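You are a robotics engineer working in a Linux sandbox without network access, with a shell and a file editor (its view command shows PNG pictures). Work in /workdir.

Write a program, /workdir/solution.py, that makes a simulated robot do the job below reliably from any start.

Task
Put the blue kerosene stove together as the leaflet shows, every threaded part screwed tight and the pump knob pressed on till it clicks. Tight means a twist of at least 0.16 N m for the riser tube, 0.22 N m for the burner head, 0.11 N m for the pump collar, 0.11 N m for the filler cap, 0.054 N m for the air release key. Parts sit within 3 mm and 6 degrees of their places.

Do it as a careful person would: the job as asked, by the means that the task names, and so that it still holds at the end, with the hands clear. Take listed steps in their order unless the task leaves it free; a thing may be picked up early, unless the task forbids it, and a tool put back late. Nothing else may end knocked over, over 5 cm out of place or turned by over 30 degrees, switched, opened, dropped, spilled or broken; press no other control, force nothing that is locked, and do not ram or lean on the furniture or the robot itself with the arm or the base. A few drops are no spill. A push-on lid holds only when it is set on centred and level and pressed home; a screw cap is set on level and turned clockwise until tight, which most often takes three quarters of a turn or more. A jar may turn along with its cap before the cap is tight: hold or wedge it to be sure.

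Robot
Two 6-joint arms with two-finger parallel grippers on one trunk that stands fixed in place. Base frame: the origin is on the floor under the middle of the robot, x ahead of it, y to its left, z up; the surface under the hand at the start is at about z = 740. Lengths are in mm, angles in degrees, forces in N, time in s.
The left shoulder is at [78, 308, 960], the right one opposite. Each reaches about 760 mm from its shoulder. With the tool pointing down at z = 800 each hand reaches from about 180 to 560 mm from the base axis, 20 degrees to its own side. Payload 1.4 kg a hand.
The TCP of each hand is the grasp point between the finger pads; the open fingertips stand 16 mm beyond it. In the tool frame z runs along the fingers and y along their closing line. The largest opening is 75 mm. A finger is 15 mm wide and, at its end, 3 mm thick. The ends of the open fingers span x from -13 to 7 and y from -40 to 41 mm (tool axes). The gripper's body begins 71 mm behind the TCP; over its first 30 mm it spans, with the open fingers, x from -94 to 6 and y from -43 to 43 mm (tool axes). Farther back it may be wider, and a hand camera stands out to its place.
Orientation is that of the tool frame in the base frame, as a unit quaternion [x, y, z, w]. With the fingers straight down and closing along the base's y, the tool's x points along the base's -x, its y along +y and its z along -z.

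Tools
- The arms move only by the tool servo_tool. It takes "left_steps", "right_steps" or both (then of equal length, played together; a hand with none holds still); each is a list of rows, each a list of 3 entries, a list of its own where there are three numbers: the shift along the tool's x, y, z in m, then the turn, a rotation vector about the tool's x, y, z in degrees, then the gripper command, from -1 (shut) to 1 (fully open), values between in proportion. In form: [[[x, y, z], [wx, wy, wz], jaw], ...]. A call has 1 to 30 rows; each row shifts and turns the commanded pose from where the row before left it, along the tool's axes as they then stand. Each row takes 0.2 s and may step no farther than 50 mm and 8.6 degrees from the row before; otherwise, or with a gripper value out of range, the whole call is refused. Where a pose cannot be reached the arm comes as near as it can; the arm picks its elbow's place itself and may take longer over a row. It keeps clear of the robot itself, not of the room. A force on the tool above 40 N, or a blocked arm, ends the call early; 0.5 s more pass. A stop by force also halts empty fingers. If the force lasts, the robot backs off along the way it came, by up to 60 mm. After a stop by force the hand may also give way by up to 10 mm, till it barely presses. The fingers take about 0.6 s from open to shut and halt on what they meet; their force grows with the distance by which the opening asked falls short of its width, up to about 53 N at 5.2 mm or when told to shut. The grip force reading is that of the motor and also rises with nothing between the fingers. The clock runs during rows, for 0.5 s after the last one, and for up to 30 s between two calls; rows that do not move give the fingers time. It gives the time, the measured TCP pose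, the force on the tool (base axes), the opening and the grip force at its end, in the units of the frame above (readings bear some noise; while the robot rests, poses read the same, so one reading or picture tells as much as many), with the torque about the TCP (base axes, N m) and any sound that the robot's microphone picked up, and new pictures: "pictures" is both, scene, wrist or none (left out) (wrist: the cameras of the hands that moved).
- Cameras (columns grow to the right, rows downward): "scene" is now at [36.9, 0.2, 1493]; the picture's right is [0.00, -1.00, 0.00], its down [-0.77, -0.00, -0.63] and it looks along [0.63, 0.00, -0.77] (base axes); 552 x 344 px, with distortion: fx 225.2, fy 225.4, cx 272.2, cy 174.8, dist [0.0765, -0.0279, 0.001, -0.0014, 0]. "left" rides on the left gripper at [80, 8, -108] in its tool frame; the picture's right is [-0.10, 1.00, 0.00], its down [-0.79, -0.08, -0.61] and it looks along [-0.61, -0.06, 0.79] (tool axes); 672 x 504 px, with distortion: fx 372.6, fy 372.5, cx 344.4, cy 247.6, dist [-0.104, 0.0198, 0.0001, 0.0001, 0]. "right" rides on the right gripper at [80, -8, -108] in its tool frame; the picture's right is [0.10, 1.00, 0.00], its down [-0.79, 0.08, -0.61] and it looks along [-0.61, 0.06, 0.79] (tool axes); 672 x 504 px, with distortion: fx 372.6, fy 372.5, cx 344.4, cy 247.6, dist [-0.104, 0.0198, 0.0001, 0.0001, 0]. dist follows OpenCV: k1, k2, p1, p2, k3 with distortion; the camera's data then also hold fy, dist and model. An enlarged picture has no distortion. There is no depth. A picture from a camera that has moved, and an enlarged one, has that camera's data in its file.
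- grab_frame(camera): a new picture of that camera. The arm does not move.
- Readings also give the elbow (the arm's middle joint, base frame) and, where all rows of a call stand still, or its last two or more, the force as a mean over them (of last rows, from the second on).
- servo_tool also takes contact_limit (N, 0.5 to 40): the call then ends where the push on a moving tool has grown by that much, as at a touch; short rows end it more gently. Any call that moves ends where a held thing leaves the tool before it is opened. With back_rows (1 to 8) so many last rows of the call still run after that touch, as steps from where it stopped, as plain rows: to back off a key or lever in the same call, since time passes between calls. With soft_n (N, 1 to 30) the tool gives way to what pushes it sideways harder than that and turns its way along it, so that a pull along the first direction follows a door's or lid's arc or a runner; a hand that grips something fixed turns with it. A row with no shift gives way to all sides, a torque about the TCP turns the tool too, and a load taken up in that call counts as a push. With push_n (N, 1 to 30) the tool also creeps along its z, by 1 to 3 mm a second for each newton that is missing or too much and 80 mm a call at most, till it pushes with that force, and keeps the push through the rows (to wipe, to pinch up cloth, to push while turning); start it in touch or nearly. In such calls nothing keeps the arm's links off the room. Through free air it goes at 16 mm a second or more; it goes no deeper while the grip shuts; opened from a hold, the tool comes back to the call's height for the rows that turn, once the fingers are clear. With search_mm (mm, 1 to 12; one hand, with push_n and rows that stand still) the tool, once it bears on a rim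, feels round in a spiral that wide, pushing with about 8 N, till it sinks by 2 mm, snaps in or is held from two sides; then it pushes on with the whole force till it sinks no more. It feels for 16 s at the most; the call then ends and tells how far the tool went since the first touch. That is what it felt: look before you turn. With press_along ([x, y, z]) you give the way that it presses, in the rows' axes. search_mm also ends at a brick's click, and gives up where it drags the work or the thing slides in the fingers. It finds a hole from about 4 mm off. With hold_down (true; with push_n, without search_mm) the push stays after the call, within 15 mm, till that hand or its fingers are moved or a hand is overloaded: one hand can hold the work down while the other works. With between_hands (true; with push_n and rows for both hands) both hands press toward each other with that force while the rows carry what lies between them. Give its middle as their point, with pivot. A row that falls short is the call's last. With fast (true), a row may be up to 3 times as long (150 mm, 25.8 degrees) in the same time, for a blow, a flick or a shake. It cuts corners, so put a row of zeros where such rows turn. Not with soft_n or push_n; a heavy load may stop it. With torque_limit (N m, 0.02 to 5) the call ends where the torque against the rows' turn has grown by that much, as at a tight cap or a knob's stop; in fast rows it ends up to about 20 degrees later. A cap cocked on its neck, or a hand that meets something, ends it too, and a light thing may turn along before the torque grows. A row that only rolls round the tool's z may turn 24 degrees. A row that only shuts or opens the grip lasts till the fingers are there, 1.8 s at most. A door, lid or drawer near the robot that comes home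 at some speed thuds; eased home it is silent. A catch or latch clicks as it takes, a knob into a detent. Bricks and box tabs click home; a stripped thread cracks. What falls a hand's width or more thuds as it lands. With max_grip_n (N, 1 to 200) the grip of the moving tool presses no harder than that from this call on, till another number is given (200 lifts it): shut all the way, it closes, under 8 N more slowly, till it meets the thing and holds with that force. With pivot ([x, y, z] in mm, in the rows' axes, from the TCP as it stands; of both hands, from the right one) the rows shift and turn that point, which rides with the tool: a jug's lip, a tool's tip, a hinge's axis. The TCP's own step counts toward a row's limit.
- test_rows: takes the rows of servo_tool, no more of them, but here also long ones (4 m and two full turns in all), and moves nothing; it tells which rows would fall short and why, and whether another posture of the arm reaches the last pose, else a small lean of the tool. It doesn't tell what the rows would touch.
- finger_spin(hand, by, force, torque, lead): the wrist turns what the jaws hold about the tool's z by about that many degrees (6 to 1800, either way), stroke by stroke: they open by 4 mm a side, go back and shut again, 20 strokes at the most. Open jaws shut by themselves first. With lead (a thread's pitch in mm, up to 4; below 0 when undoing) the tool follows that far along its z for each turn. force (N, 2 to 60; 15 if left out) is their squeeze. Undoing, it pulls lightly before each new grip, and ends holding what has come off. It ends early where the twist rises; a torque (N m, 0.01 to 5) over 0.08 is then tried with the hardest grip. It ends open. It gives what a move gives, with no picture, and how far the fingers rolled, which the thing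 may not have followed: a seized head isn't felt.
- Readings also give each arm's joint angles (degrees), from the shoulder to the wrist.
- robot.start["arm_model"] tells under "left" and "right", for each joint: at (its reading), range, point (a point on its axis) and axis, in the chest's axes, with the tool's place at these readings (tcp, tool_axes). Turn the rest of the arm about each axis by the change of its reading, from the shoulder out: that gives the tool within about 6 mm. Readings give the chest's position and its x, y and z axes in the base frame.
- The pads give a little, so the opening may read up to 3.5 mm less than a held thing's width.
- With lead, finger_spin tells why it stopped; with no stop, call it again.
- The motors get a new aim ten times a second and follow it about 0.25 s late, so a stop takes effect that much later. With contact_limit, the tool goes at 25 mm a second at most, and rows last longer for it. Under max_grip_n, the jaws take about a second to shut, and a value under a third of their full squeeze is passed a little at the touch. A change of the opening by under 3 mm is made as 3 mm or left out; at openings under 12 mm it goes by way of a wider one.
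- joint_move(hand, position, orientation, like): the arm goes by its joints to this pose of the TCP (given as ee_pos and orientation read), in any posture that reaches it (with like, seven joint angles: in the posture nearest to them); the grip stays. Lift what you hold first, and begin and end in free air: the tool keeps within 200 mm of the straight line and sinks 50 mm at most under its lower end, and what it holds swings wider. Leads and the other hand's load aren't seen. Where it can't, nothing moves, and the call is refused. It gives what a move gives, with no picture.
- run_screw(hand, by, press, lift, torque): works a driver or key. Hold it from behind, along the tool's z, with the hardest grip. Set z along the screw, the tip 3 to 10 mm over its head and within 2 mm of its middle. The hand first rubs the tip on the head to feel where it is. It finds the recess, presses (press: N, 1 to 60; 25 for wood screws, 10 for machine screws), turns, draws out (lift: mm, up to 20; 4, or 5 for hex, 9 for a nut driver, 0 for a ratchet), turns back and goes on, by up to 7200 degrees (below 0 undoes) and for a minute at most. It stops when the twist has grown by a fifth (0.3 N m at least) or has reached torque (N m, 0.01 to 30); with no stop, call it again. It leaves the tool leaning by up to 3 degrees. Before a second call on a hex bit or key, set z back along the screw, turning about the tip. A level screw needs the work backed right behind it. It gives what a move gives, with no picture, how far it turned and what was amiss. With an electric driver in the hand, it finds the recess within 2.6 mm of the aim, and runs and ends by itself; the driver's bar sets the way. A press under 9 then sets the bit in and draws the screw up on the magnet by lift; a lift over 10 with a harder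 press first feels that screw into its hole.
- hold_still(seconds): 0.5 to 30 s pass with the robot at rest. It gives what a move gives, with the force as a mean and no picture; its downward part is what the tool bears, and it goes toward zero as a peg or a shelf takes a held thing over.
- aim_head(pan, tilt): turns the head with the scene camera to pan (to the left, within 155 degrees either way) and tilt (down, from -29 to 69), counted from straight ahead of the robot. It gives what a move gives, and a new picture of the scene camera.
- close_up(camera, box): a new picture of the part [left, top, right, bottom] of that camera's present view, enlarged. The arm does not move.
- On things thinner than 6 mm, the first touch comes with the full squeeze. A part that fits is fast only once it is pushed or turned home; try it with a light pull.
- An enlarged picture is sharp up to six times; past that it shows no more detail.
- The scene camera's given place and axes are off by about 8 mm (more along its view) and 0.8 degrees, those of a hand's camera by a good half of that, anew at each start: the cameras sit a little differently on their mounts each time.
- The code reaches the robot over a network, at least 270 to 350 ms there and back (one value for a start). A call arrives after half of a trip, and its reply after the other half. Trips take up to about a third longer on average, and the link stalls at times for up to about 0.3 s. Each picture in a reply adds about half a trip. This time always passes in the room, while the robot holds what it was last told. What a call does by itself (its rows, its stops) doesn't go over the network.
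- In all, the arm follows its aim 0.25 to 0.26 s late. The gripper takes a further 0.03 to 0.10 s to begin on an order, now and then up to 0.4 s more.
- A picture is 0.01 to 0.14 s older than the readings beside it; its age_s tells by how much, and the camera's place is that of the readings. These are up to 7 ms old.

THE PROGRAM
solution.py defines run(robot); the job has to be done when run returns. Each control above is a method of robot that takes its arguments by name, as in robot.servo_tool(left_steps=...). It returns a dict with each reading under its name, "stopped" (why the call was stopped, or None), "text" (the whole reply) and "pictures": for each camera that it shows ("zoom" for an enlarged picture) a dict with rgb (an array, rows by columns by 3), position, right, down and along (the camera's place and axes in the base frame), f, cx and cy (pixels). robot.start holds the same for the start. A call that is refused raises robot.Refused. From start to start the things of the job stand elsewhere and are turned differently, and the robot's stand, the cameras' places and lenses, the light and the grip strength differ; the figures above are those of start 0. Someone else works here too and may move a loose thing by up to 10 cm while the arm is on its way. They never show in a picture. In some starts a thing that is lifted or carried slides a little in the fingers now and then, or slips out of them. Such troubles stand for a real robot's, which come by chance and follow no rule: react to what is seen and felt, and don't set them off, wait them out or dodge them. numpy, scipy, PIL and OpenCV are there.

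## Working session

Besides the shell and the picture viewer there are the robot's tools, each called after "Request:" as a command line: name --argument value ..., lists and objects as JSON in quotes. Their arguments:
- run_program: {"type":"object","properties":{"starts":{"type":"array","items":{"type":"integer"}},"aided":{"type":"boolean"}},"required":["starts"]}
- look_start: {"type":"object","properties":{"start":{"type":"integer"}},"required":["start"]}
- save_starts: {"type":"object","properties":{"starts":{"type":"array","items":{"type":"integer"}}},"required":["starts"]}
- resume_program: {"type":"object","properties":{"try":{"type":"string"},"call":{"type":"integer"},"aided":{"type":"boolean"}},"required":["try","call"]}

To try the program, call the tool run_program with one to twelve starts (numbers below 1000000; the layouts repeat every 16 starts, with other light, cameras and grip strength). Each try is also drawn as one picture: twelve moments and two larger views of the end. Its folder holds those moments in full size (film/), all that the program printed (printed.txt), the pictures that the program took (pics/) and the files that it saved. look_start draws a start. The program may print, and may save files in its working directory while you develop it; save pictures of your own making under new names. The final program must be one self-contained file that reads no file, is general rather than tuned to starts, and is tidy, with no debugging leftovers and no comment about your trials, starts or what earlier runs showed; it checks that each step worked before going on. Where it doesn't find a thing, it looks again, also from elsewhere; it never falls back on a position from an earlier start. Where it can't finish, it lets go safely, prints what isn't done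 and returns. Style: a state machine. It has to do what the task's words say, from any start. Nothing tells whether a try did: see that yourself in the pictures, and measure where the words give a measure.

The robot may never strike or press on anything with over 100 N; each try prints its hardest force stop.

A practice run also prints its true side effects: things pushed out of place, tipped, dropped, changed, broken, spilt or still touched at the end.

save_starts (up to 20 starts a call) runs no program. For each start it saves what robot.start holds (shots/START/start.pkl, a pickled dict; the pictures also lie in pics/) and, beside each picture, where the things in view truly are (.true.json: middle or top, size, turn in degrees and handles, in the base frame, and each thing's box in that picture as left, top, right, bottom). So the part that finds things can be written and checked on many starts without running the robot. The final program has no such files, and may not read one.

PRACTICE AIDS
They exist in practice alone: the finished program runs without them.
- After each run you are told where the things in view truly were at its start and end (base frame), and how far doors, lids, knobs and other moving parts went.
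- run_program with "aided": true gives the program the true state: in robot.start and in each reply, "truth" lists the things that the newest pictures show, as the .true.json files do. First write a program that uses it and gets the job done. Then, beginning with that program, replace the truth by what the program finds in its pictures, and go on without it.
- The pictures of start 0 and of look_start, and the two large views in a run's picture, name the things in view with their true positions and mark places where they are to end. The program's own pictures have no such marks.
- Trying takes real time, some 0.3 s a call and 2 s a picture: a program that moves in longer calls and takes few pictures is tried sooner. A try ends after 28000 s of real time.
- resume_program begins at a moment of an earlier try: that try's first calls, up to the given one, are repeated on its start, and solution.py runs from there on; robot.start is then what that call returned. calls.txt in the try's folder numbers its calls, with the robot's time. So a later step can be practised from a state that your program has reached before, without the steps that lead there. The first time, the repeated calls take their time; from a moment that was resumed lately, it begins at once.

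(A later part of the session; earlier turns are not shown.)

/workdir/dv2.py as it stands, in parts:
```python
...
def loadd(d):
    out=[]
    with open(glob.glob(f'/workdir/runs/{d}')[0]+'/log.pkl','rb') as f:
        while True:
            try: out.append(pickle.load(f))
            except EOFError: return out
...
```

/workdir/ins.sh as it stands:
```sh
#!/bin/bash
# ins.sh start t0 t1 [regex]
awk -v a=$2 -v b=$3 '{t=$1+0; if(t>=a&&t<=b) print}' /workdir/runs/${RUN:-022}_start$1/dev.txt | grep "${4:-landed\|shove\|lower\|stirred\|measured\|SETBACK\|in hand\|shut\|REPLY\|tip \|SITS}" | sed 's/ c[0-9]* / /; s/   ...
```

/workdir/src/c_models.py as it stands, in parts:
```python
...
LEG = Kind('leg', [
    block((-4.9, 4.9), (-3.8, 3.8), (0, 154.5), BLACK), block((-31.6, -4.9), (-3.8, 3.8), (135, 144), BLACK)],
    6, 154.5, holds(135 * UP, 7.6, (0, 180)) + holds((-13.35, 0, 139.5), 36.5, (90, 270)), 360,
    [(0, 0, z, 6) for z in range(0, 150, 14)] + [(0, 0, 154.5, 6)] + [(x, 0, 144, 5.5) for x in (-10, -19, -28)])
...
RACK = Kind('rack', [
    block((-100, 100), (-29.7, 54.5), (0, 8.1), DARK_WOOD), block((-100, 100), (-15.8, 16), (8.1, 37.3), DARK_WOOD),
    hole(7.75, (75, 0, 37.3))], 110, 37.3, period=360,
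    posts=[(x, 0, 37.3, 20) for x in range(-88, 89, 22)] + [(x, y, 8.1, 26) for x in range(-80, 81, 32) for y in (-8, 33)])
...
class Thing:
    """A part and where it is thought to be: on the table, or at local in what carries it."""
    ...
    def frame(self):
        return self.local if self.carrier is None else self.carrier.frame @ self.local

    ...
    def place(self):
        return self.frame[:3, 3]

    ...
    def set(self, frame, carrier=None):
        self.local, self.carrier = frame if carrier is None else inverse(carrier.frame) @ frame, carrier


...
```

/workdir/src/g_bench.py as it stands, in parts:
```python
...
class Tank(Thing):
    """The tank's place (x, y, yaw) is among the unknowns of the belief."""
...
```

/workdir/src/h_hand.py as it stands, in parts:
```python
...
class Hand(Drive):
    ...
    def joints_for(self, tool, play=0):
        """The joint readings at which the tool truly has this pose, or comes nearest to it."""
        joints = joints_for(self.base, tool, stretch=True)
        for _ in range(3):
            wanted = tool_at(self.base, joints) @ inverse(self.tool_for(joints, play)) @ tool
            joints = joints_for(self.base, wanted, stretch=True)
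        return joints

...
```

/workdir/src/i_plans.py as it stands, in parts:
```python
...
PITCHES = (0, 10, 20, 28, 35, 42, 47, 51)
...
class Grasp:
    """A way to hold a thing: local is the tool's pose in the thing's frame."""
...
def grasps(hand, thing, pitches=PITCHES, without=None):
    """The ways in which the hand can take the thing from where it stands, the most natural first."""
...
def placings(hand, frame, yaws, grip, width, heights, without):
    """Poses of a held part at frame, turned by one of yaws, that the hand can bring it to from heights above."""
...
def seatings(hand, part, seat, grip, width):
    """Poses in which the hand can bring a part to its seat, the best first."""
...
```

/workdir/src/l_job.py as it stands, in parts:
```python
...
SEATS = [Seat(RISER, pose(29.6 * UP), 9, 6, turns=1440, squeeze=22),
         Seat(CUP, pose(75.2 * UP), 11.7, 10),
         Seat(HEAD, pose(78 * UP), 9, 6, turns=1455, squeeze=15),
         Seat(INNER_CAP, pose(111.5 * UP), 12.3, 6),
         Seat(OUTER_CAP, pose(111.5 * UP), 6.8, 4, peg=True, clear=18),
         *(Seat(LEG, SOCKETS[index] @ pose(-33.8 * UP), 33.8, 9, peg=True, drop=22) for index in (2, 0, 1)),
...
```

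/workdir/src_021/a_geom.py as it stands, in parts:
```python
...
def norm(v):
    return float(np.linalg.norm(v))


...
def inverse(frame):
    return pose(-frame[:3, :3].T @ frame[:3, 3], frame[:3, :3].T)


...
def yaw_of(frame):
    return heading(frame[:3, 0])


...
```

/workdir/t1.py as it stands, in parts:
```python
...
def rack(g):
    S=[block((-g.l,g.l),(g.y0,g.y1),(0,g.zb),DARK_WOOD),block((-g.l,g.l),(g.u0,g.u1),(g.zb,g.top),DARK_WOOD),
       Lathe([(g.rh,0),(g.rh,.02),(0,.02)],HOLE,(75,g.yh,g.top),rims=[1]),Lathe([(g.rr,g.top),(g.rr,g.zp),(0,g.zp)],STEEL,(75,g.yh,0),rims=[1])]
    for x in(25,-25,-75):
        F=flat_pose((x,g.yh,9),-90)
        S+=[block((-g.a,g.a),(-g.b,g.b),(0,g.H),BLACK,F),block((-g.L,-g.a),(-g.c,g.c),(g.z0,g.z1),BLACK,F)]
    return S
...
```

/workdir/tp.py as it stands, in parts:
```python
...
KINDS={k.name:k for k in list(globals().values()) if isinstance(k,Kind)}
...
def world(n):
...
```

```bash
cd /workdir; grep -h "^[0-9]*s c[0-9]* p[0-9]* tank \[" runs/022_start*/dev.txt | sed 's/ c[0-9]* p[0-9]*//; s/True/1/g; s/False/0/g; s/, //g' | cut -c1-130; cat > fin.py <<'E'
import sys; from dv2 import *
for a in sys.argv[1:]:
    last=None
    for n,k,r in loadd(a):
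        if n=='note:view':
            t=dict(k['things'])['tank']; s=(t[:2,3].round(),round(yaw_of(t)))
            if last is None or norm(s[0]-last[0])>3 or abs(s[1]-last[1])>1: print(s[0],s[1],end=' | '); last=s
    print()
E
python3 fin.py 022_start403 022_start404 022_start407 022_start411 022_start413 022_start409; cat leg3.py
```

```text
151s tank [316.6 42.5 740.0] -89.7 (T [308.0 42.3] -90.0 0) (1 1 1 1 1 1 1 1 1 1 1 1 1 1)
249s tank [323.6 49.6 740.0] -88.1 (T [332.2 59.1] -86.0 0) (1 1 1 1 1 1 1 1 1 1 1 1 1 1)
188s tank [319.9 46.9 740.0] -90.5 (T [317.2 49.3] -91.0 0) (1 1 1 1 1 1 1 1 1 1 1 1 1 1)
191s tank [320.5 38.2 740.0] -87.6 (T [336.4 42.2] -87.0 0) (1 1 1 1 1 1 1 1 1 1 1 1 1 1)
142s tank [315.4 45.1 740.0] -88.9 (T [330.0 41.3] -90.0 0) (1 1 1 1 1 1 1 1 1 1 1 1 1 1)
179s tank [318.4 39.0 740.0] -87.9 (T [314.4 42.2] -87.0 0) (1 1 1 1 1 0 0 1 1 1 1 1 1 1)
257s tank [319.2 40.4 740.0] -88.0 (T [314.4 43.2] -87.0 0) (1 1 1 1 1 0 0 1 1 1 1 1 1 1)
332s tank [319.6 40.8 740.0] -88.1 (T [315.4 43.2] -87.0 0) (1 1 1 1 1 0 0 1 1 1 1 1 1 1)
415s tank [320.0 40.9 740.0] -88.2 (T [315.4 43.2] -87.0 0) (1 1 1 1 1 0 0 1 1 1 1 1 1 1)
220s tank [322.8 40.3 740.0] -88.2 (T [333.4 47.2] -87.0 0) (1 1 1 1 1 1 1 1 1 1 1 1 1 1)
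188s tank [315.9 44.3 740.0] -88.5 (T [321.6 47.3] -88.0 0) (1 1 1 1 1 1 1 1 1 1 1 1 1 1)
216s tank [321.9 39.6 740.0] -89.6 (T [324.8 45.3] -89.0 0) (1 1 1 1 1 1 1 1 1 1 1 1 1 1)
156s tank [319.1 42.0 740.0] -96.4 (T [324.3 38.8] -97.0 0) (1 1 1 1 1 1 1 1 1 1 1 1 1 1)
191s tank [315.5 40.6 740.0] -87.6 (T [314.4 45.2] -87.0 0) (1 1 1 1 1 1 1 1 1 1 1 1 1 1)
249s tank [322.1 39.7 740.0] -88.5 (T [323.2 45.1] -86.0 0) (1 1 1 1 1 1 1 1 1 1 1 1 1 1)
from tp import *
import sys
from l_job import SEATS
DEV.say=lambda *a:None
for n in map(int,sys.argv[1:]):
    b,L,Rr=world(n); hands=(L,Rr)
    h,way=haul_plan(b,L,Rr)
    for p in way: b.forget(p)
    for name,order,rev in (('201',(5,6,7),1),):
      res=[]
      for d in ((0,0,0),(-12,-6,-3),(8,8,3),(-12,8,4),(3,-8,0)):
        b.tank=Tank(b.belief,shifted(h.at(1),vec(*d[:2],0))@flat_pose((0,0,0),d[2]))
        for s in SEATS[:5]:
            if s.kind in b.parts: b.parts[s.kind].local,b.parts[s.kind].carrier=s.local,b.tank
        b.legs=[Thing(LEG,l,b.rack) for l in RACK_LEGS]; out=''
        for seat in (SEATS[i] for i in order):
            g=next(filter(None,(grasp_for_seat(hands,l,seat) for l in b.legs[::rev] if l.carrier is b.rack)),None)
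            if not g: out+=' FAIL'; continue
            goal=seatings(g.hand,g.thing,seat,inverse(g.local),g.width)[0]
            gap=g.hand.gap(shifted(goal,4*UP)@g.local,g.hand.outline(g.width+10),b.posts([g.thing]))
            out+=f' {g.hand.side[0]}{g.pitch}{"x" if g.width>10 else ""}:{gap:.0f}'
            g.thing.set(b.tank.frame@seat.local,b.tank)
        res.append(out)
      print(n,name,'|'.join(res),flush=True)Traceback (most recent call last):
  File "/workdir/fin.py", line 6, in <module>
    t=dict(k['things'])['tank']; s=(t[:2,3].round(),round(yaw_of(t)))
      ~~~~~~~~~~~~~~~~~^^^^^^^^
KeyError: 'tank'
```

```bash
cd /workdir; cat > why.py <<'E'
import sys; from dv2 import *
import tp
from l_job import SEATS
DEV.say=lambda *a:None
def rebuild(d,pic):
    b,L,R=tp.world(int(d.split('start')[1])%16); last=None
    for n,k,r in loadd(d):
        for p in r.get('pictures',{}).values(): last=p['n']
        if n=='note:view':
            th=k['things']
            if last>=pic: break
    b.parts={}; b.legs=[]
    for name,f in th:
        if name=='tank': b.tank=Tank(b.belief,f)
        elif name=='rack': b.rack=Thing(RACK,f)
        else:
            t=Thing(KINDS[name],f)
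            if name in('leg','pump plunger') and norm(f[:3,3]-b.rack.place)<100: t.set(f,b.rack)
            elif f[2,3]>745: t.set(f,b.tank)
            if name=='leg': b.legs.append(t)
            else: b.parts[t.kind]=t
    return b,L,R
if __name__=='__main__':
    b,L,R=rebuild(sys.argv[1],int(sys.argv[2]))
    print('tank',b.tank.place,yaw_of(b.tank.frame),'rack',b.rack.place,yaw_of(b.rack.frame),[(k.name[-6:],t.place[:2].round()) for k,t in b.parts.items()])
    for leg in b.legs:
        print(leg.place.round(),[(g.pitch,round(yaw_of(g.local)),round(L.joints_for(g.tool)[5])) for g in grasps(L,leg)])
    for s in SEATS[5:8]:
        for hold,w in LEG.holds:
            out=[]
            for p in PITCHES:
                g=Grasp(L,b.legs[0],hold,w,p); o=placings(L,b.tank.frame@s.local,s.yaws,inverse(g.local),w,(4,s.entry-3),[b.legs[0]])
                out.append(f'{p}:{o[0][2]:.0f}/{o[0][1]:.0f}'+('' if seatings(L,b.legs[0],s,inverse(g.local),w) else 'x') if o else '')
            print(round(yaw_of(s.local)),round(yaw_of(g.local)),' '.join(out))
E
python3 why.py 022_start405 27; python3 why.py 022_start403 45; W=200 ./ins.sh 403 305 500 'sight tank\|shut'
```

```text
tank [318.23  39.51 740.  ] -87.73612375759492 rack [494.18 294.12 740.  ] -89.67663140698447 [('lunger', array([495., 219.])), ('t ring', array([677., 332.])), ('p knob', array([ 600., -273.])), ('er cap', array([ 460., -220.])), ('er cap', array([ 574., -210.])), ('se key', array([ 528., -510.])), ('collar', array([ 606., -333.])), ('er cap', array([596., 490.])), ('r tube', array([ 314., -337.])), ('ng cup', array([ 389., -231.])), ('r head', array([ 472., -378.]))]
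[494. 269. 749.] [(10, 0, -4), (20, 0, -4), (28, 0, -4), (35, 0, -4), (42, 0, -4), (47, 0, -4), (51, 0, -4)]
[494. 319. 749.] [(10, 0, 2), (20, 0, 2), (28, 0, 2), (35, 0, 2), (42, 0, 2), (47, 0, 2), (51, 0, 2)]
[494. 369. 749.] [(10, 0, 8), (20, 0, 9), (28, 0, 9), (20, 90, -84), (35, 0, 8), (28, 90, -87), (42, 0, 8), (47, 0, 8), (35, 90, -90), (51, 0, 7)]
-60 180 0:2/83x 10:13/88 20:26/94 28:38/98 35:49/103 42:62/108 47:69/112x 
-60 0 0:-0/-83x       
-60 -90 0:41/2 10:34/2 20:30/2 28:29/2 35:21/2 42:15/2 47:12/2 51:10/2
-60 90        
60 180  10:78/-14 20:77/-14 28:77/-14 35:77/-14 42:77/-13 47:77/-13 51:77/-12
60 0        
60 -90 0:85/-99 10:86/-104      
60 90 0:84/70 10:85/73 20:85/77 28:85/80 35:85/82 42:86/85 47:86/88 51:80/90
180 180        
180 0 0:98/46 10:97/50 20:96/53 28:95/56 35:95/58 42:95/60 47:95/61 51:95/62
180 -90        
180 90 0:61/-35 10:41/-38 20:24/-40 28:14/-42 35:8/-43 42:4/-43x 47:3/-43x 51:2/-43x
tank [320.39  38.33 740.  ] -87.48664249899264 rack [458.23 345.91 740.  ] -117.00000000000003 [('lunger', array([424., 279.])), ('t ring', array([648., 357.])), ('p knob', array([ 586., -435.])), ('er cap', array([ 470., -186.])), ('se key', array([ 382., -371.])), ('collar', array([ 463., -322.])), ('er cap', array([ 296., -130.])), ('ng cup', array([ 464., -248.])), ('r head', array([ 385., -234.])), ('er cap', array([ 579., -218.])), ('r tube', array([ 346., -334.]))]
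[447. 324. 749.] [(0, 0, 28), (0, 90, -55), (10, 0, 29), (10, 90, -59), (20, 0, 30), (20, 90, -61), (28, 0, 31), (28, 90, -63), (35, 0, 31), (35, 90, -65), (42, 0, 30), (47, 0, 30), (42, 90, -67), (51, 0, 29), (47, 90, -67), (51, 90, -68)]
[470. 368. 749.] [(10, 0, 35), (10, 90, -53), (20, 0, 36), (20, 90, -55), (28, 0, 37), (28, 90, -57), (35, 0, 37), (35, 90, -57), (42, 0, 36), (42, 90, -58), (47, 0, 36), (47, 90, -58), (51, 0, 35), (51, 90, -58)]
[492. 413. 749.] [(10, 0, 40), (10, 90, -48), (20, 0, 42), (20, 90, -50), (28, 0, 42), (28, 90, -50), (35, 0, 42), (35, 90, -51), (42, 0, 42), (42, 90, -51), (47, 0, 41), (47, 90, -50), (51, 0, 40), (51, 90, -49)]
-60 180 0:5/83x 10:15/88 20:28/93 28:40/98 35:51/103 42:64/108 47:72/112x 
-60 0 0:2/-83x       
-60 -90 0:42/2 10:35/2 20:31/2 28:30/2 35:23/2 42:17/2 47:13/2 51:11/2
-60 90        
60 180  10:78/-14 20:77/-14 28:77/-14 35:77/-14 42:77/-14 47:77/-13 51:77/-12
60 0        
60 -90 0:85/-99 10:86/-104      
60 90 0:84/70 10:85/73 20:85/77 28:85/80 35:85/82 42:86/85 47:86/87 51:86/89
180 180        
180 0 0:98/46 10:97/50 20:96/53 28:95/55 35:95/57 42:95/59 47:95/60 51:94/61
180 -90        
180 90 0:63/-36 10:43/-38 20:26/-41 28:16/-42 35:10/-43 42:6/-43 47:4/-43x 51:4/-43x
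387s p39 shut 0 [-2.4 2.7 -6.5] (T [373.9 22.0] -1 26 20 91)
405s p40 shut 0 [-4.5 2.3 -9.2] (T [375.8 20.9] -1 26 67 91)
426s p41 shut 0 [-12.1 .26 -10.8] (T [376.9 21.9] -1 26 76 91)
444s p42 shut 0 [-2.1 4.3 -2.9] (T [380.8 20.7] -1 26 11 91)
462s p43 shut 0 [-5.4 -.26 -6.2] (T [380.8 19.7] -1 26 125 91)
```

```bash
cd /workdir; time python3 leg3.py 0 1 2 3 4 5 6 7 8 9 10 11 12 13 14 15 2>&1 | cut -c1-170; python3 - <<'E'
from tp import *
print([(n,world(n)[0].rack.place[:2].round().tolist(),round(yaw_of(world(n)[0].rack.frame))) for n in range(16)])
E
```

```text
0 201  l0x:19 l0x:19 l0:41| l0x:19 l0x:19 l0:41| l0:13 l0x:19 l0:41| l0x:19 l0x:19 l0:41| l0x:19 l0x:19 l0:41
1 201  l0x:19 l0x:19 l0:41| l0x:19 l0x:19 l0:41| l0:14 l0x:19 l0:41| l0x:19 l0x:19 l0:41| l0:5 l0x:19 l0:41
2 201  l0x:19 l0x:19 l10:45| l0x:19 l0x:19 l10:45| l0:13 l0x:19 l10:45| l0x:19 l0x:19 l10:45| l0x:19 l0x:19 l10:45
3 201  l0x:19 l10x:19 l10:45| l0x:19 l10x:19 l10:45| l0:13 l10x:19 l10:45| l0x:19 l10x:19 l10:45| l0x:19 l10x:19 l10:45
4 201  l0x:19 l0x:19 l0:41| l0x:19 l0x:19 l0:41| l0:13 l0x:19 l0:41| l0x:19 l0x:19 l0:41| l0x:19 l0x:19 l0:41
5 201  l0x:19 l0x:19 l10:45| l0x:19 l0x:19 l10:45| l0x:19 l0x:19 l10:45| l0x:19 l0x:19 l10:45| l0x:19 l0x:19 l10:45
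6 201  l0x:19 l0x:19 l0:41| l0x:19 l0x:19 l0:41| l0:13 l0x:19 l0:41| l0x:19 l0x:19 l0:41| l0x:19 l0x:19 l0:41
7 201  l0x:19 l0x:19 l0:41| l0x:19 l0x:19 l0:41| l0:13 l0x:19 l0:41| l0x:19 l0x:19 l0:41| l0x:19 l0x:19 l0:41
8 201  l0x:19 l0x:19 l0:41| l0x:19 l0x:19 l0:41| l0:13 l0x:19 l0:41| l0x:19 l0x:19 l0:41| l0x:19 l0x:19 l0:41
9 201  l0x:19 l0x:19 l0:41| l0x:19 l0x:19 l0:41| l0:13 l0x:19 l0:41| l0x:19 l0x:19 l0:41| l0x:19 l0x:19 l0:41
10 201  l0x:19 l0x:19 l0:41| l0x:19 l0x:19 l0:41| l0:13 l0x:19 l0:41| l0x:19 l0x:19 l0:41| l0x:19 l0x:19 l0:41
11 201  l0x:19 l0x:19 l0:41| l0x:19 l0x:19 l0:41| l0:13 l0x:19 l0:41| l0x:19 l0x:19 l0:41| l0x:19 l0x:19 l0:41
12 201  l0x:19 l0x:19 l0:41| l0x:19 l0x:19 l0:41| l0:13 l0x:19 l0:41| l0x:19 l0x:19 l0:41| l0x:19 l0x:19 l0:41
13 201  l0x:19 l0x:19 l0:41| l0x:19 l0x:19 l0:41| l0:16 l0x:19 l0:41| l0x:19 l0x:19 l0:41| l0:7 l0x:19 l0:41
14 201  l0x:30 l0x:30 l0:51| l0x:30 l0x:30 l0:51| l0:13 l0x:30 l0:51| l0x:30 l0x:30 l0:51| l0x:30 l0x:30 l0:51
15 201  l0x:19 l0x:19 l0:41| l0x:19 l0x:19 l0:41| l0:13 l0x:19 l0:41| l0x:19 l0x:19 l0:41| l0x:19 l0x:19 l0:41
[(0, [400.0, 331.0], -80), (1, [412.0, 297.0], -90), (2, [451.0, 355.0], -103), (3, [469.0, 339.0], -116), (4, [425.0, 300.0], -103), (5, [481.0, 298.0], -90), (6, [342.0, 284.0], -73), (7, [403.0, 276.0], -101), (8, [414.0, 353.0], -105), (9, [437.0, 344.0], -86), (10, [392.0, 344.0], -77), (11, [397.0, 328.0], -62), (12, [412.0, 347.0], -70), (13, [365.0, 334.0], -102), (14, [362.0, 287.0], -86), (15, [458.0, 258.0], -89)]
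real	2m53.383s
user	2m53.400s
sys	0m0.148s
```

```bash
cd /workdir; ls; wc -l src/*; cp -r src src_022 2>/dev/null; ls -d src_*
```

```text
__pycache__
an1.py
an2.py
an3.py
an4.py
an5.py
bias.py
build.py
col1.py
devlog.py
devtap.py
dv.py
dv2.py
ed.py
exp.py
exp2.py
far.py
fin.py
fit2.py
fit_finger.py
fit_part.py
fit_tank.py
ih.py
ih2.py
inh.py
ins.sh
jl.py
leg3.py
lg.sh
lib0.py
m0.txt
m13.txt
mock.py
mont.py
mover.py
ov.py
pa.py
pics
r0.txt
r1.txt
reach.py
refit.py
rod.py
rp.py
runs
shots
shv.py
slips.py
solution.py
src
src_017
src_018
src_021
start0
t1.py
t13.py
t2.py
th.py
tl.py
tp.py
trk.py
ts1.py
v
why.py
xp1.py
xp2.py
xp3.py
yawt.py
yawt2.py
      0 src/__pycache__
     96 src/a_geom.py
    309 src/b_vision.py
    180 src/c_models.py
    113 src/c_search.py
     56 src/d_chain.py
    181 src/e_arm.py
     51 src/f_belief.py
    215 src/g_bench.py
    239 src/h_hand.py
    209 src/i_plans.py
    145 src/j_skills.py
    345 src/k_fitting.py
    309 src/l_job.py
   2448 total
src_017
src_018
src_021
src_022wc: src/__pycache__: Is a directory
```

```bash
cd /workdir; cat src/a_geom.py src/b_vision.py
```

```text
import math
from functools import cached_property, lru_cache

import cv2
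import numpy as np
from scipy.linalg import block_diag
from scipy.spatial.transform import Rotation
from devtap import DEV  # dev


# ---------------------------------------------------------------------------
# Rigid-body helpers (millimetres; degrees unless a name says otherwise)
# ---------------------------------------------------------------------------

UP = np.array([0.0, 0.0, 1.0])
TOOL_DOWN = np.diag([-1.0, 1.0, -1.0])


def vec(*values):
    return np.array(values, float)


def norm(v):
    return float(np.linalg.norm(v))


def unit(v):
    return v / (np.linalg.norm(v, axis=-1, keepdims=True) + 1e-12)


def wrap(angle, period=360.0):
    return (angle + period / 2) % period - period / 2


def heading(v):
    return math.degrees(math.atan2(v[1], v[0]))


def toward(angle):
    return vec(math.cos(math.radians(angle)), math.sin(math.radians(angle)), 0)


def turn(rotation_vector):
    return cv2.Rodrigues(np.radians(np.asarray(rotation_vector, float)))[0]


def turn_of(matrix):
    return np.degrees(Rotation.from_matrix(matrix).as_rotvec())


def pose(position=(0, 0, 0), rotation=None):
    matrix = np.eye(4)
    matrix[:3, 3] = position
    if rotation is not None:
        matrix[:3, :3] = rotation
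    return matrix


def flat_pose(position, yaw=0.0):
    return pose(position, turn([0, 0, yaw]))


def inverse(frame):
    return pose(-frame[:3, :3].T @ frame[:3, 3], frame[:3, :3].T)


def apply(frame, points):
    return np.asarray(points, float) @ frame[:3, :3].T + frame[:3, 3]


def shifted(frame, offset):
    return pose(frame[:3, 3] + offset, frame[:3, :3])


def nudged(frame, twist, centre=None):
    """The frame moved by twist (shift, rotation vector), turning about centre."""
    centre = frame[:3, 3] if centre is None else centre
    rotation = turn(twist[3:])
    return pose(centre + twist[:3] + rotation @ (frame[:3, 3] - centre), rotation @ frame[:3, :3])


def twist_between(start, end):
    return np.r_[end[:3, 3] - start[:3, 3], turn_of(end[:3, :3] @ start[:3, :3].T)]


def yaw_of(frame):
    return heading(frame[:3, 0])


def lean_of(frame):
    return math.degrees(math.acos(np.clip(frame[2, 2], -1, 1)))


def tool_axes(yaw, pitch=0.0, roll=0.0):
    """Fingers down, looking along yaw, then tipped forward by pitch and rolled."""
    return turn([0, 0, yaw]) @ turn([0, -pitch, 0]) @ TOOL_DOWN @ turn([0, 0, roll])
from a_geom import *


# ---------------------------------------------------------------------------
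# Pictures, solid models, and fitting the edges of a model to a picture
# ---------------------------------------------------------------------------

NOTHING, WOOD, BLUE, BRASS, STEEL, MIRROR, BLACK, RED, GREY, HOLE, DARK_WOOD = range(11)
# By material, how its tone (log red/green, log green/blue, log brightness) differs from the table's.
TONES = np.array([(np.nan, np.nan, np.nan), (0, 0, 0), (-0.8, -0.75, -0.1), (0, 0.5, 0), (-0.22, -0.25, 0.3),
                  (np.nan, np.nan, np.nan), (-0.18, -0.22, -0.9), (0.9, -0.15, -0.1), (-0.22, -0.26, -0.6),
                  (np.nan, np.nan, -1.8), (0.07, -0.09, -0.5)])
TONE_WEIGHTS = vec(1, 1, 0.05)


def tones_of(colours):
    red, green, blue = np.moveaxis(np.log(colours + 4), -1, 0)
    return np.stack([red - green, green - blue, (red + green + blue) / 3], -1)


def ramp(values, low, high):
    return np.clip((values - low) / (high - low), 0, 1)


def sample(image, pixels):
    grid = np.asarray(pixels, np.float32).reshape(len(pixels), -1, 2)
    found = cv2.remap(image, grid, None, cv2.INTER_LINEAR, borderMode=cv2.BORDER_REPLICATE)
    return found.reshape(np.shape(pixels)[:-1] + image.shape[2:])


class View:
    """A picture with its lens; frame is the camera's pose (x right, y down, z along)."""

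    def __init__(self, picture):
        self.rgb = picture['rgb']
        self.height, self.width = self.rgb.shape[:2]
        self.focal = vec(picture['f'], picture.get('fy', picture['f']))
        self.centre = vec(picture['cx'] - 0.5, picture['cy'] - 0.5)
        self.lens = np.array(picture.get('dist', np.zeros(5)), float)
        axes = np.c_[picture['right'], picture['down'], picture['along']]
        self.told = pose(picture['position'], Rotation.from_matrix(axes).as_matrix())
        self.frame = self.told
        self.gripper = []
        self.smooth = cv2.GaussianBlur(self.rgb.astype(np.float32), (0, 0), 0.8)

    @property
    def eye(self):
        return self.frame[:3, 3]

    def project(self, points):
        local = (np.asarray(points, float) - self.eye) @ self.frame[:3, :3]
        depth = np.maximum(local[..., 2], 1.0)
        x, y = local[..., 0] / depth, local[..., 1] / depth
        k1, k2, p1, p2, _ = self.lens
        r2 = np.minimum(x * x + y * y, 2.6)
        gain = 1 + k1 * r2 + k2 * r2 * r2
        bent = np.stack([x * gain + 2 * p1 * x * y + p2 * (r2 + 2 * x * x),
                         y * gain + 2 * p2 * x * y + p1 * (r2 + 2 * y * y)], -1)
        return bent * self.focal + self.centre

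    def rays(self, pixels):
        flat = ((np.asarray(pixels, float) - self.centre) / self.focal).reshape(-1, 1, 2)
        if self.lens.any():
            flat = cv2.undistortPoints(flat, np.eye(3), self.lens)
        flat = flat.reshape(-1, 2)
        return unit(np.c_[flat, np.ones(len(flat))]) @ self.frame[:3, :3].T

    def on_level(self, pixels, height):
        rays = self.rays(pixels)
        return self.eye + rays * ((height - self.eye[2]) / np.minimum(rays[:, 2], -1e-3))[:, None]

    def holds(self, pixels, border=0):
        return ((pixels >= border) & (pixels <= vec(self.width, self.height) - 1 - border)).all(-1)

    @cached_property
    def likeness(self):
        """By material, how much each pixel looks like it."""
        tones = tones_of(self.smooth)
        table = tones[::3, ::3][(abs(tones[::3, ::3, :2] - (0.3, 0.35)) < (0.18, 0.2)).all(-1)]
        tones -= np.median(table, 0) if len(table) > 200 else vec(0.23, 0.28, 4.5)
        redder, yellower, brighter = np.moveaxis(tones, -1, 0)
        brass, blue = ramp(yellower + 0.2 * np.maximum(brighter, 0), 0.15, 0.3), ramp(-redder - yellower, 0.8, 1.05)
        red = ramp(redder, 0.35, 0.6) * (1 - brass)
        plain = ramp(-redder - yellower, 0.1, 0.22) * (1 - blue)
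        return {WOOD: ramp(-np.hypot(redder, yellower), -0.13, -0.06), BRASS: brass, BLUE: blue, RED: red,
                BLACK: plain * ramp(-brighter, -0.1, 0.3), STEEL: plain * ramp(brighter, -0.5, -0.1),
                DARK_WOOD: ramp(redder - yellower, 0.03, 0.08) * (1 - red) * ramp(-brighter, -0.3, 0),
                HOLE: ramp(-brighter, 0.1, 0.6)}


def spread(length, step):
    count = max(int(length / step), 1)
    return (np.arange(count) + 0.5) / count


class Lathe:
    """A turned shape about an upright axis. The profile (r, z) runs from the bottom outward, up and inward."""

    def __init__(self, profile, material, at=(0, 0, 0), rims=None):
        self.profile, self.material, self.at = np.array(profile, float), material, vec(*at)
        self.rims = range(len(profile)) if rims is None else rims
        low, high = self.profile[:, 1].min(), self.profile[:, 1].max()
        self.middle = self.at + UP * (low + high) / 2
        self.reach = math.hypot(self.profile[:, 0].max(), (high - low) / 2)

    def moved(self, frame):
        return Lathe(self.profile, self.material, apply(frame, self.at), self.rims)

    def edges(self, eye, step):
        """Points and directions of the rims and of the outline seen from eye."""
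        eye = eye - self.at
        points, tangents = [np.zeros((0, 3))], [np.zeros((0, 3))]
        for r, z in self.profile[list(self.rims)]:
            if r > 0:
                angle = 2 * np.pi * spread(max(2 * np.pi * r, 16 * step), step)
                points.append(np.c_[r * np.cos(angle), r * np.sin(angle), np.full(len(angle), z)])
                tangents.append(np.c_[-np.sin(angle), np.cos(angle), 0 * angle])
        for (r0, z0), (r1, z1) in zip(self.profile, self.profile[1:]):
            if z1 - z0 < 1.5:
                continue
            cosine = (r0 + (r1 - r0) * (eye[2] - z0) / (z1 - z0)) / max(math.hypot(*eye[:2]), 1e-6)
            for side in (-1, 1) if abs(cosine) < 1 else ():
                outward = toward(heading(eye) + side * math.degrees(math.acos(cosine)))
                start, run = outward * r0 + UP * z0, outward * (r1 - r0) + UP * (z1 - z0)
                along = spread(norm(run), step)
                points.append(start + along[:, None] * run)
                tangents.append(np.tile(unit(run), (len(along), 1)))
        return np.concatenate(points) + self.at, np.concatenate(tangents)

    def depth(self, eye, rays):
        eye = eye - self.at
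        square, mixed, start = (rays[:, :2] ** 2).sum(1), rays[:, :2] @ eye[:2], eye[:2] @ eye[:2]
        nearest = np.full(len(rays), np.inf)
        for (r0, z0), (r1, z1) in zip(self.profile, self.profile[1:]):
            if abs(z1 - z0) < 1e-6:
                t = (z0 - eye[2]) / rays[:, 2]
                r2 = start + 2 * mixed * t + square * t * t
                trials = [(t, (r2 >= min(r0, r1) ** 2) & (r2 <= max(r0, r1) ** 2))]
            else:
                slope = (r1 - r0) / (z1 - z0)
                base, growth = r0 + slope * (eye[2] - z0), slope * rays[:, 2]
                a, b = square - growth ** 2, mixed - base * growth
                root = np.sqrt(b * b - a * (start - base ** 2))
                trials = [(t, abs(eye[2] + t * rays[:, 2] - (z0 + z1) / 2) <= abs(z1 - z0) / 2)
                          for t in ((-b - root) / a, (-b + root) / a)]
            for t, hit in trials:
                nearest = np.where(hit & (t > 0) & (t < nearest), t, nearest)
        return nearest


class Loft:
    """A convex shape with flat faces between two rings of corners, anticlockwise seen from the top."""

    def __init__(self, bottom, top, material, uprights=True):
        self.bottom, self.top = np.array(bottom, float), np.array(top, float)
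        self.material, self.uprights = material, uprights
        sides = unit(np.cross(np.roll(self.top, -1, 0) - self.top, self.top - self.bottom))
        axis = unit(np.cross(self.top, np.roll(self.top, -1, 0)).sum(0))
        self.normals = np.vstack([sides, axis, -axis])
        self.offsets = np.r_[(sides * self.top).sum(1), self.top[0] @ axis, -self.bottom[0] @ axis]
        corners = np.vstack([self.bottom, self.top])
        self.middle = corners.mean(0)
        self.reach = np.linalg.norm(corners - self.middle, axis=1).max()

    def moved(self, frame):
        return Loft(apply(frame, self.bottom), apply(frame, self.top), self.material, self.uprights)

    def edges(self, eye, step):
        lines = [(ring[i - 1], ring[i]) for ring in (self.bottom, self.top) for i in range(len(ring))]
        lines += list(zip(self.bottom, self.top)) if self.uprights else []
        points, tangents = [], []
        for start, end in lines:
            along = spread(norm(end - start), step)
            points.append(start + along[:, None] * (end - start))
            tangents.append(np.tile(unit(end - start), (len(along), 1)))
        return np.concatenate(points), np.concatenate(tangents)

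    def depth(self, eye, rays):
        closing = rays @ self.normals.T
        t = (self.offsets - self.normals @ eye) / closing
        enter, leave = np.where(closing < 0, t, 0).max(1), np.where(closing >= 0, t, np.inf).min(1)
        return np.where(enter < leave, enter, np.inf)


def rectangle(x, y, z):
    return [(x[0], y[0], z), (x[1], y[0], z), (x[1], y[1], z), (x[0], y[1], z)]


def prism(outline, low, high, material, frame=np.eye(4), uprights=True):
    rings = (apply(frame, [(x, y, z) for x, y, *_ in outline]) for z in (low, high))
    return Loft(*rings, material, uprights)


def block(x, y, z, material, frame=np.eye(4)):
    return prism(rectangle(x, y, 0), z[0], z[1], material, frame)


def cast(scene, eye, rays, table):
    """Depth and material of what the rays meet first; scene is a list of (shapes, frame)."""
    with np.errstate(all='ignore'):
        depth = np.where(rays[:, 2] < 0, (table - eye[2]) / rays[:, 2], np.inf)
        material = np.where(np.isfinite(depth), WOOD, NOTHING)
        for shapes, frame in scene:
            local_eye, local_rays = apply(inverse(frame), eye), rays @ frame[:3, :3]
            for shape in shapes:
                gap = shape.middle - local_eye
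                near = np.flatnonzero(gap @ gap - (local_rays @ gap) ** 2 <= shape.reach ** 2)
                if len(near):
                    found = shape.depth(local_eye, local_rays[near])
                    closer = found < depth[near]
                    depth[near[closer]], material[near[closer]] = found[closer], shape.material
    return depth, material


class Edges:
    """The visible edge points of a body in one view, with how strongly the picture shows an edge beside each."""

    def __init__(self, view, shapes, frame, others, table, span, spacing=5.0):
        self.view = view
        eye = apply(inverse(frame), view.eye)
        parts = [s.edges(eye, max(spacing * norm(s.middle - eye) / view.focal[0], 0.3)) for s in shapes]
        local, tangents = (np.concatenate(column) for column in zip(*parts))
        points, tangents = apply(frame, local), tangents @ frame[:3, :3].T
        pixels = view.project(points)
        index = np.flatnonzero(view.holds(pixels, 3) & ((points - view.eye) @ view.frame[:3, 2] > 20))
        scene = [(shapes, frame)] + others
        sight = points[index] - view.eye
        depth, _ = cast(scene, view.eye, unit(sight), table - 0.5)
        self.index = index = index[depth > np.linalg.norm(sight, axis=1) - 0.5]
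        self.local, self.pixels = local[index], pixels[index]
        along = unit(view.project(points[index] + 0.2 * tangents[index]) - self.pixels)
        self.normals = np.c_[-along[:, 1], along[:, 0]]
        self.offsets = np.arange(-span, span + 0.01, 0.5 if span <= 8 else 1.0)
        self.strength = np.zeros((len(index), len(self.offsets)))
        self.outline = np.zeros(len(index), bool)
        if len(index):
            before, after = (cast(scene, view.eye, view.rays(self.pixels + side * self.normals), table)[1]
                             for side in (-1.5, 1.5))
            self.measure(along, before, after)

    def measure(self, along, before, after):
        line = self.pixels[:, None] + self.offsets[:, None] * self.normals[:, None]
        colours = sum(sample(self.view.smooth, line + shift * along[:, None]) for shift in (-1.5, 0, 1.5)) / 3
        step = self.offsets[1] - self.offsets[0]
        light = np.linalg.norm(colours, axis=2).mean(1, keepdims=True) + 25
        change = np.linalg.norm(np.gradient(colours, step, axis=1), axis=2) / light
        expected = np.nan_to_num(TONES[after] - TONES[before])
        contrast = expected ** 2 @ TONE_WEIGHTS
        self.outline = contrast > 0.02
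        share = (np.gradient(tones_of(colours), step, axis=1) * (expected * TONE_WEIGHTS)[:, None]).sum(2)
        share = np.maximum(share, 0) / np.maximum(contrast, 0.02)[:, None]
        directed = np.maximum(np.cbrt(change * share ** 2) * 0.7, 0.35 * change)
        self.strength = np.where(self.outline[:, None], directed, 0.5 * change)
        self.strength *= self.view.holds(line, 1)

    def shift(self, frame):
        """How far the points of the body at frame have moved across their edges, in pixels."""
        return ((self.view.project(apply(frame, self.local)) - self.pixels) * self.normals).sum(1)

    def targets(self, shift, blur):
        """Where each edge lies in the picture, looking about blur pixels around shift, and the trust in it."""
        window = np.exp(-0.5 * ((self.offsets - shift[:, None]) / blur) ** 2)
        peak = (self.strength * window).argmax(1)
        near = np.exp(-0.5 * ((self.offsets - self.offsets[peak, None]) / 1.5) ** 2) * self.strength ** 3 + 1e-15
        target = (near * self.offsets).sum(1) / near.sum(1)
        height = self.strength[np.arange(len(peak)), peak]
        return target, height ** 2 / (height ** 2 + 0.04 ** 2) * np.exp(-0.5 * ((target - shift) / blur) ** 2)


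class Fit:
    """Result of fitting a body: its frame, how well each freedom is known, and the share of its outline seen."""

    def __init__(self, frame, centre, information, support, count):
        self.frame, self.centre, self.information = frame, centre, information
        self.support, self.count = support, count


def fit_body(views, shapes, frame, doubt, reach, table, others=(), centre=None):
    """Move a body till its edges lie on those in the views.

    doubt holds the spread of the six freedoms about the first guess, reach is how far off it may be (mm).
    """
    first = frame
    centre = frame[:3, 3] if centre is None else centre
    prior = np.diag(1 / np.maximum(np.array(doubt, float), 1e-3) ** 2) if np.ndim(doubt) == 1 else np.linalg.inv(doubt)
    scales = [view.focal[0] / norm(centre - view.eye) for view in views]
    steps = [nudged(np.eye(4), 0.01 * axis, centre) for axis in np.eye(6)]
    while True:
        last = reach * max(scales) < 5
        blurs = [max(reach * scale * 0.6, 2.0) for scale in scales]
        sets = [Edges(view, shapes, frame, list(others), table, min(2.2 * blur + 1, 70), 5 if last else 7)
                for view, blur in zip(views, blurs)]
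        for narrowing in (1.0, 0.85, 0.7, 0.6, 0.6):
            information, pull, seen, count = np.zeros((6, 6)), np.zeros(6), 0.0, 0
            for edges, blur in zip(sets, blurs):
                if not len(edges.pixels):
                    continue
                shift = edges.shift(frame)
                target, trust = edges.targets(shift, blur * narrowing)
                slopes = np.array([edges.shift(step @ frame) - shift for step in steps]).T / 0.01
                weight = trust * np.where(edges.outline, 1.0, 0.4) / (blur * narrowing) ** 2
                information += slopes.T @ (slopes * weight[:, None])
                pull += slopes.T @ (weight * (target - shift))
                seen, count = seen + (trust[edges.outline] > 0.25).sum(), count + edges.outline.sum()
            gone = twist_between(pose(centre), frame @ inverse(first) @ pose(centre))
            frame = nudged(frame, np.linalg.solve(information + prior, pull - prior @ gone), centre)
        if last:
            return Fit(frame, centre, information, seen / max(count, 1), count)
        reach *= 0.4
```

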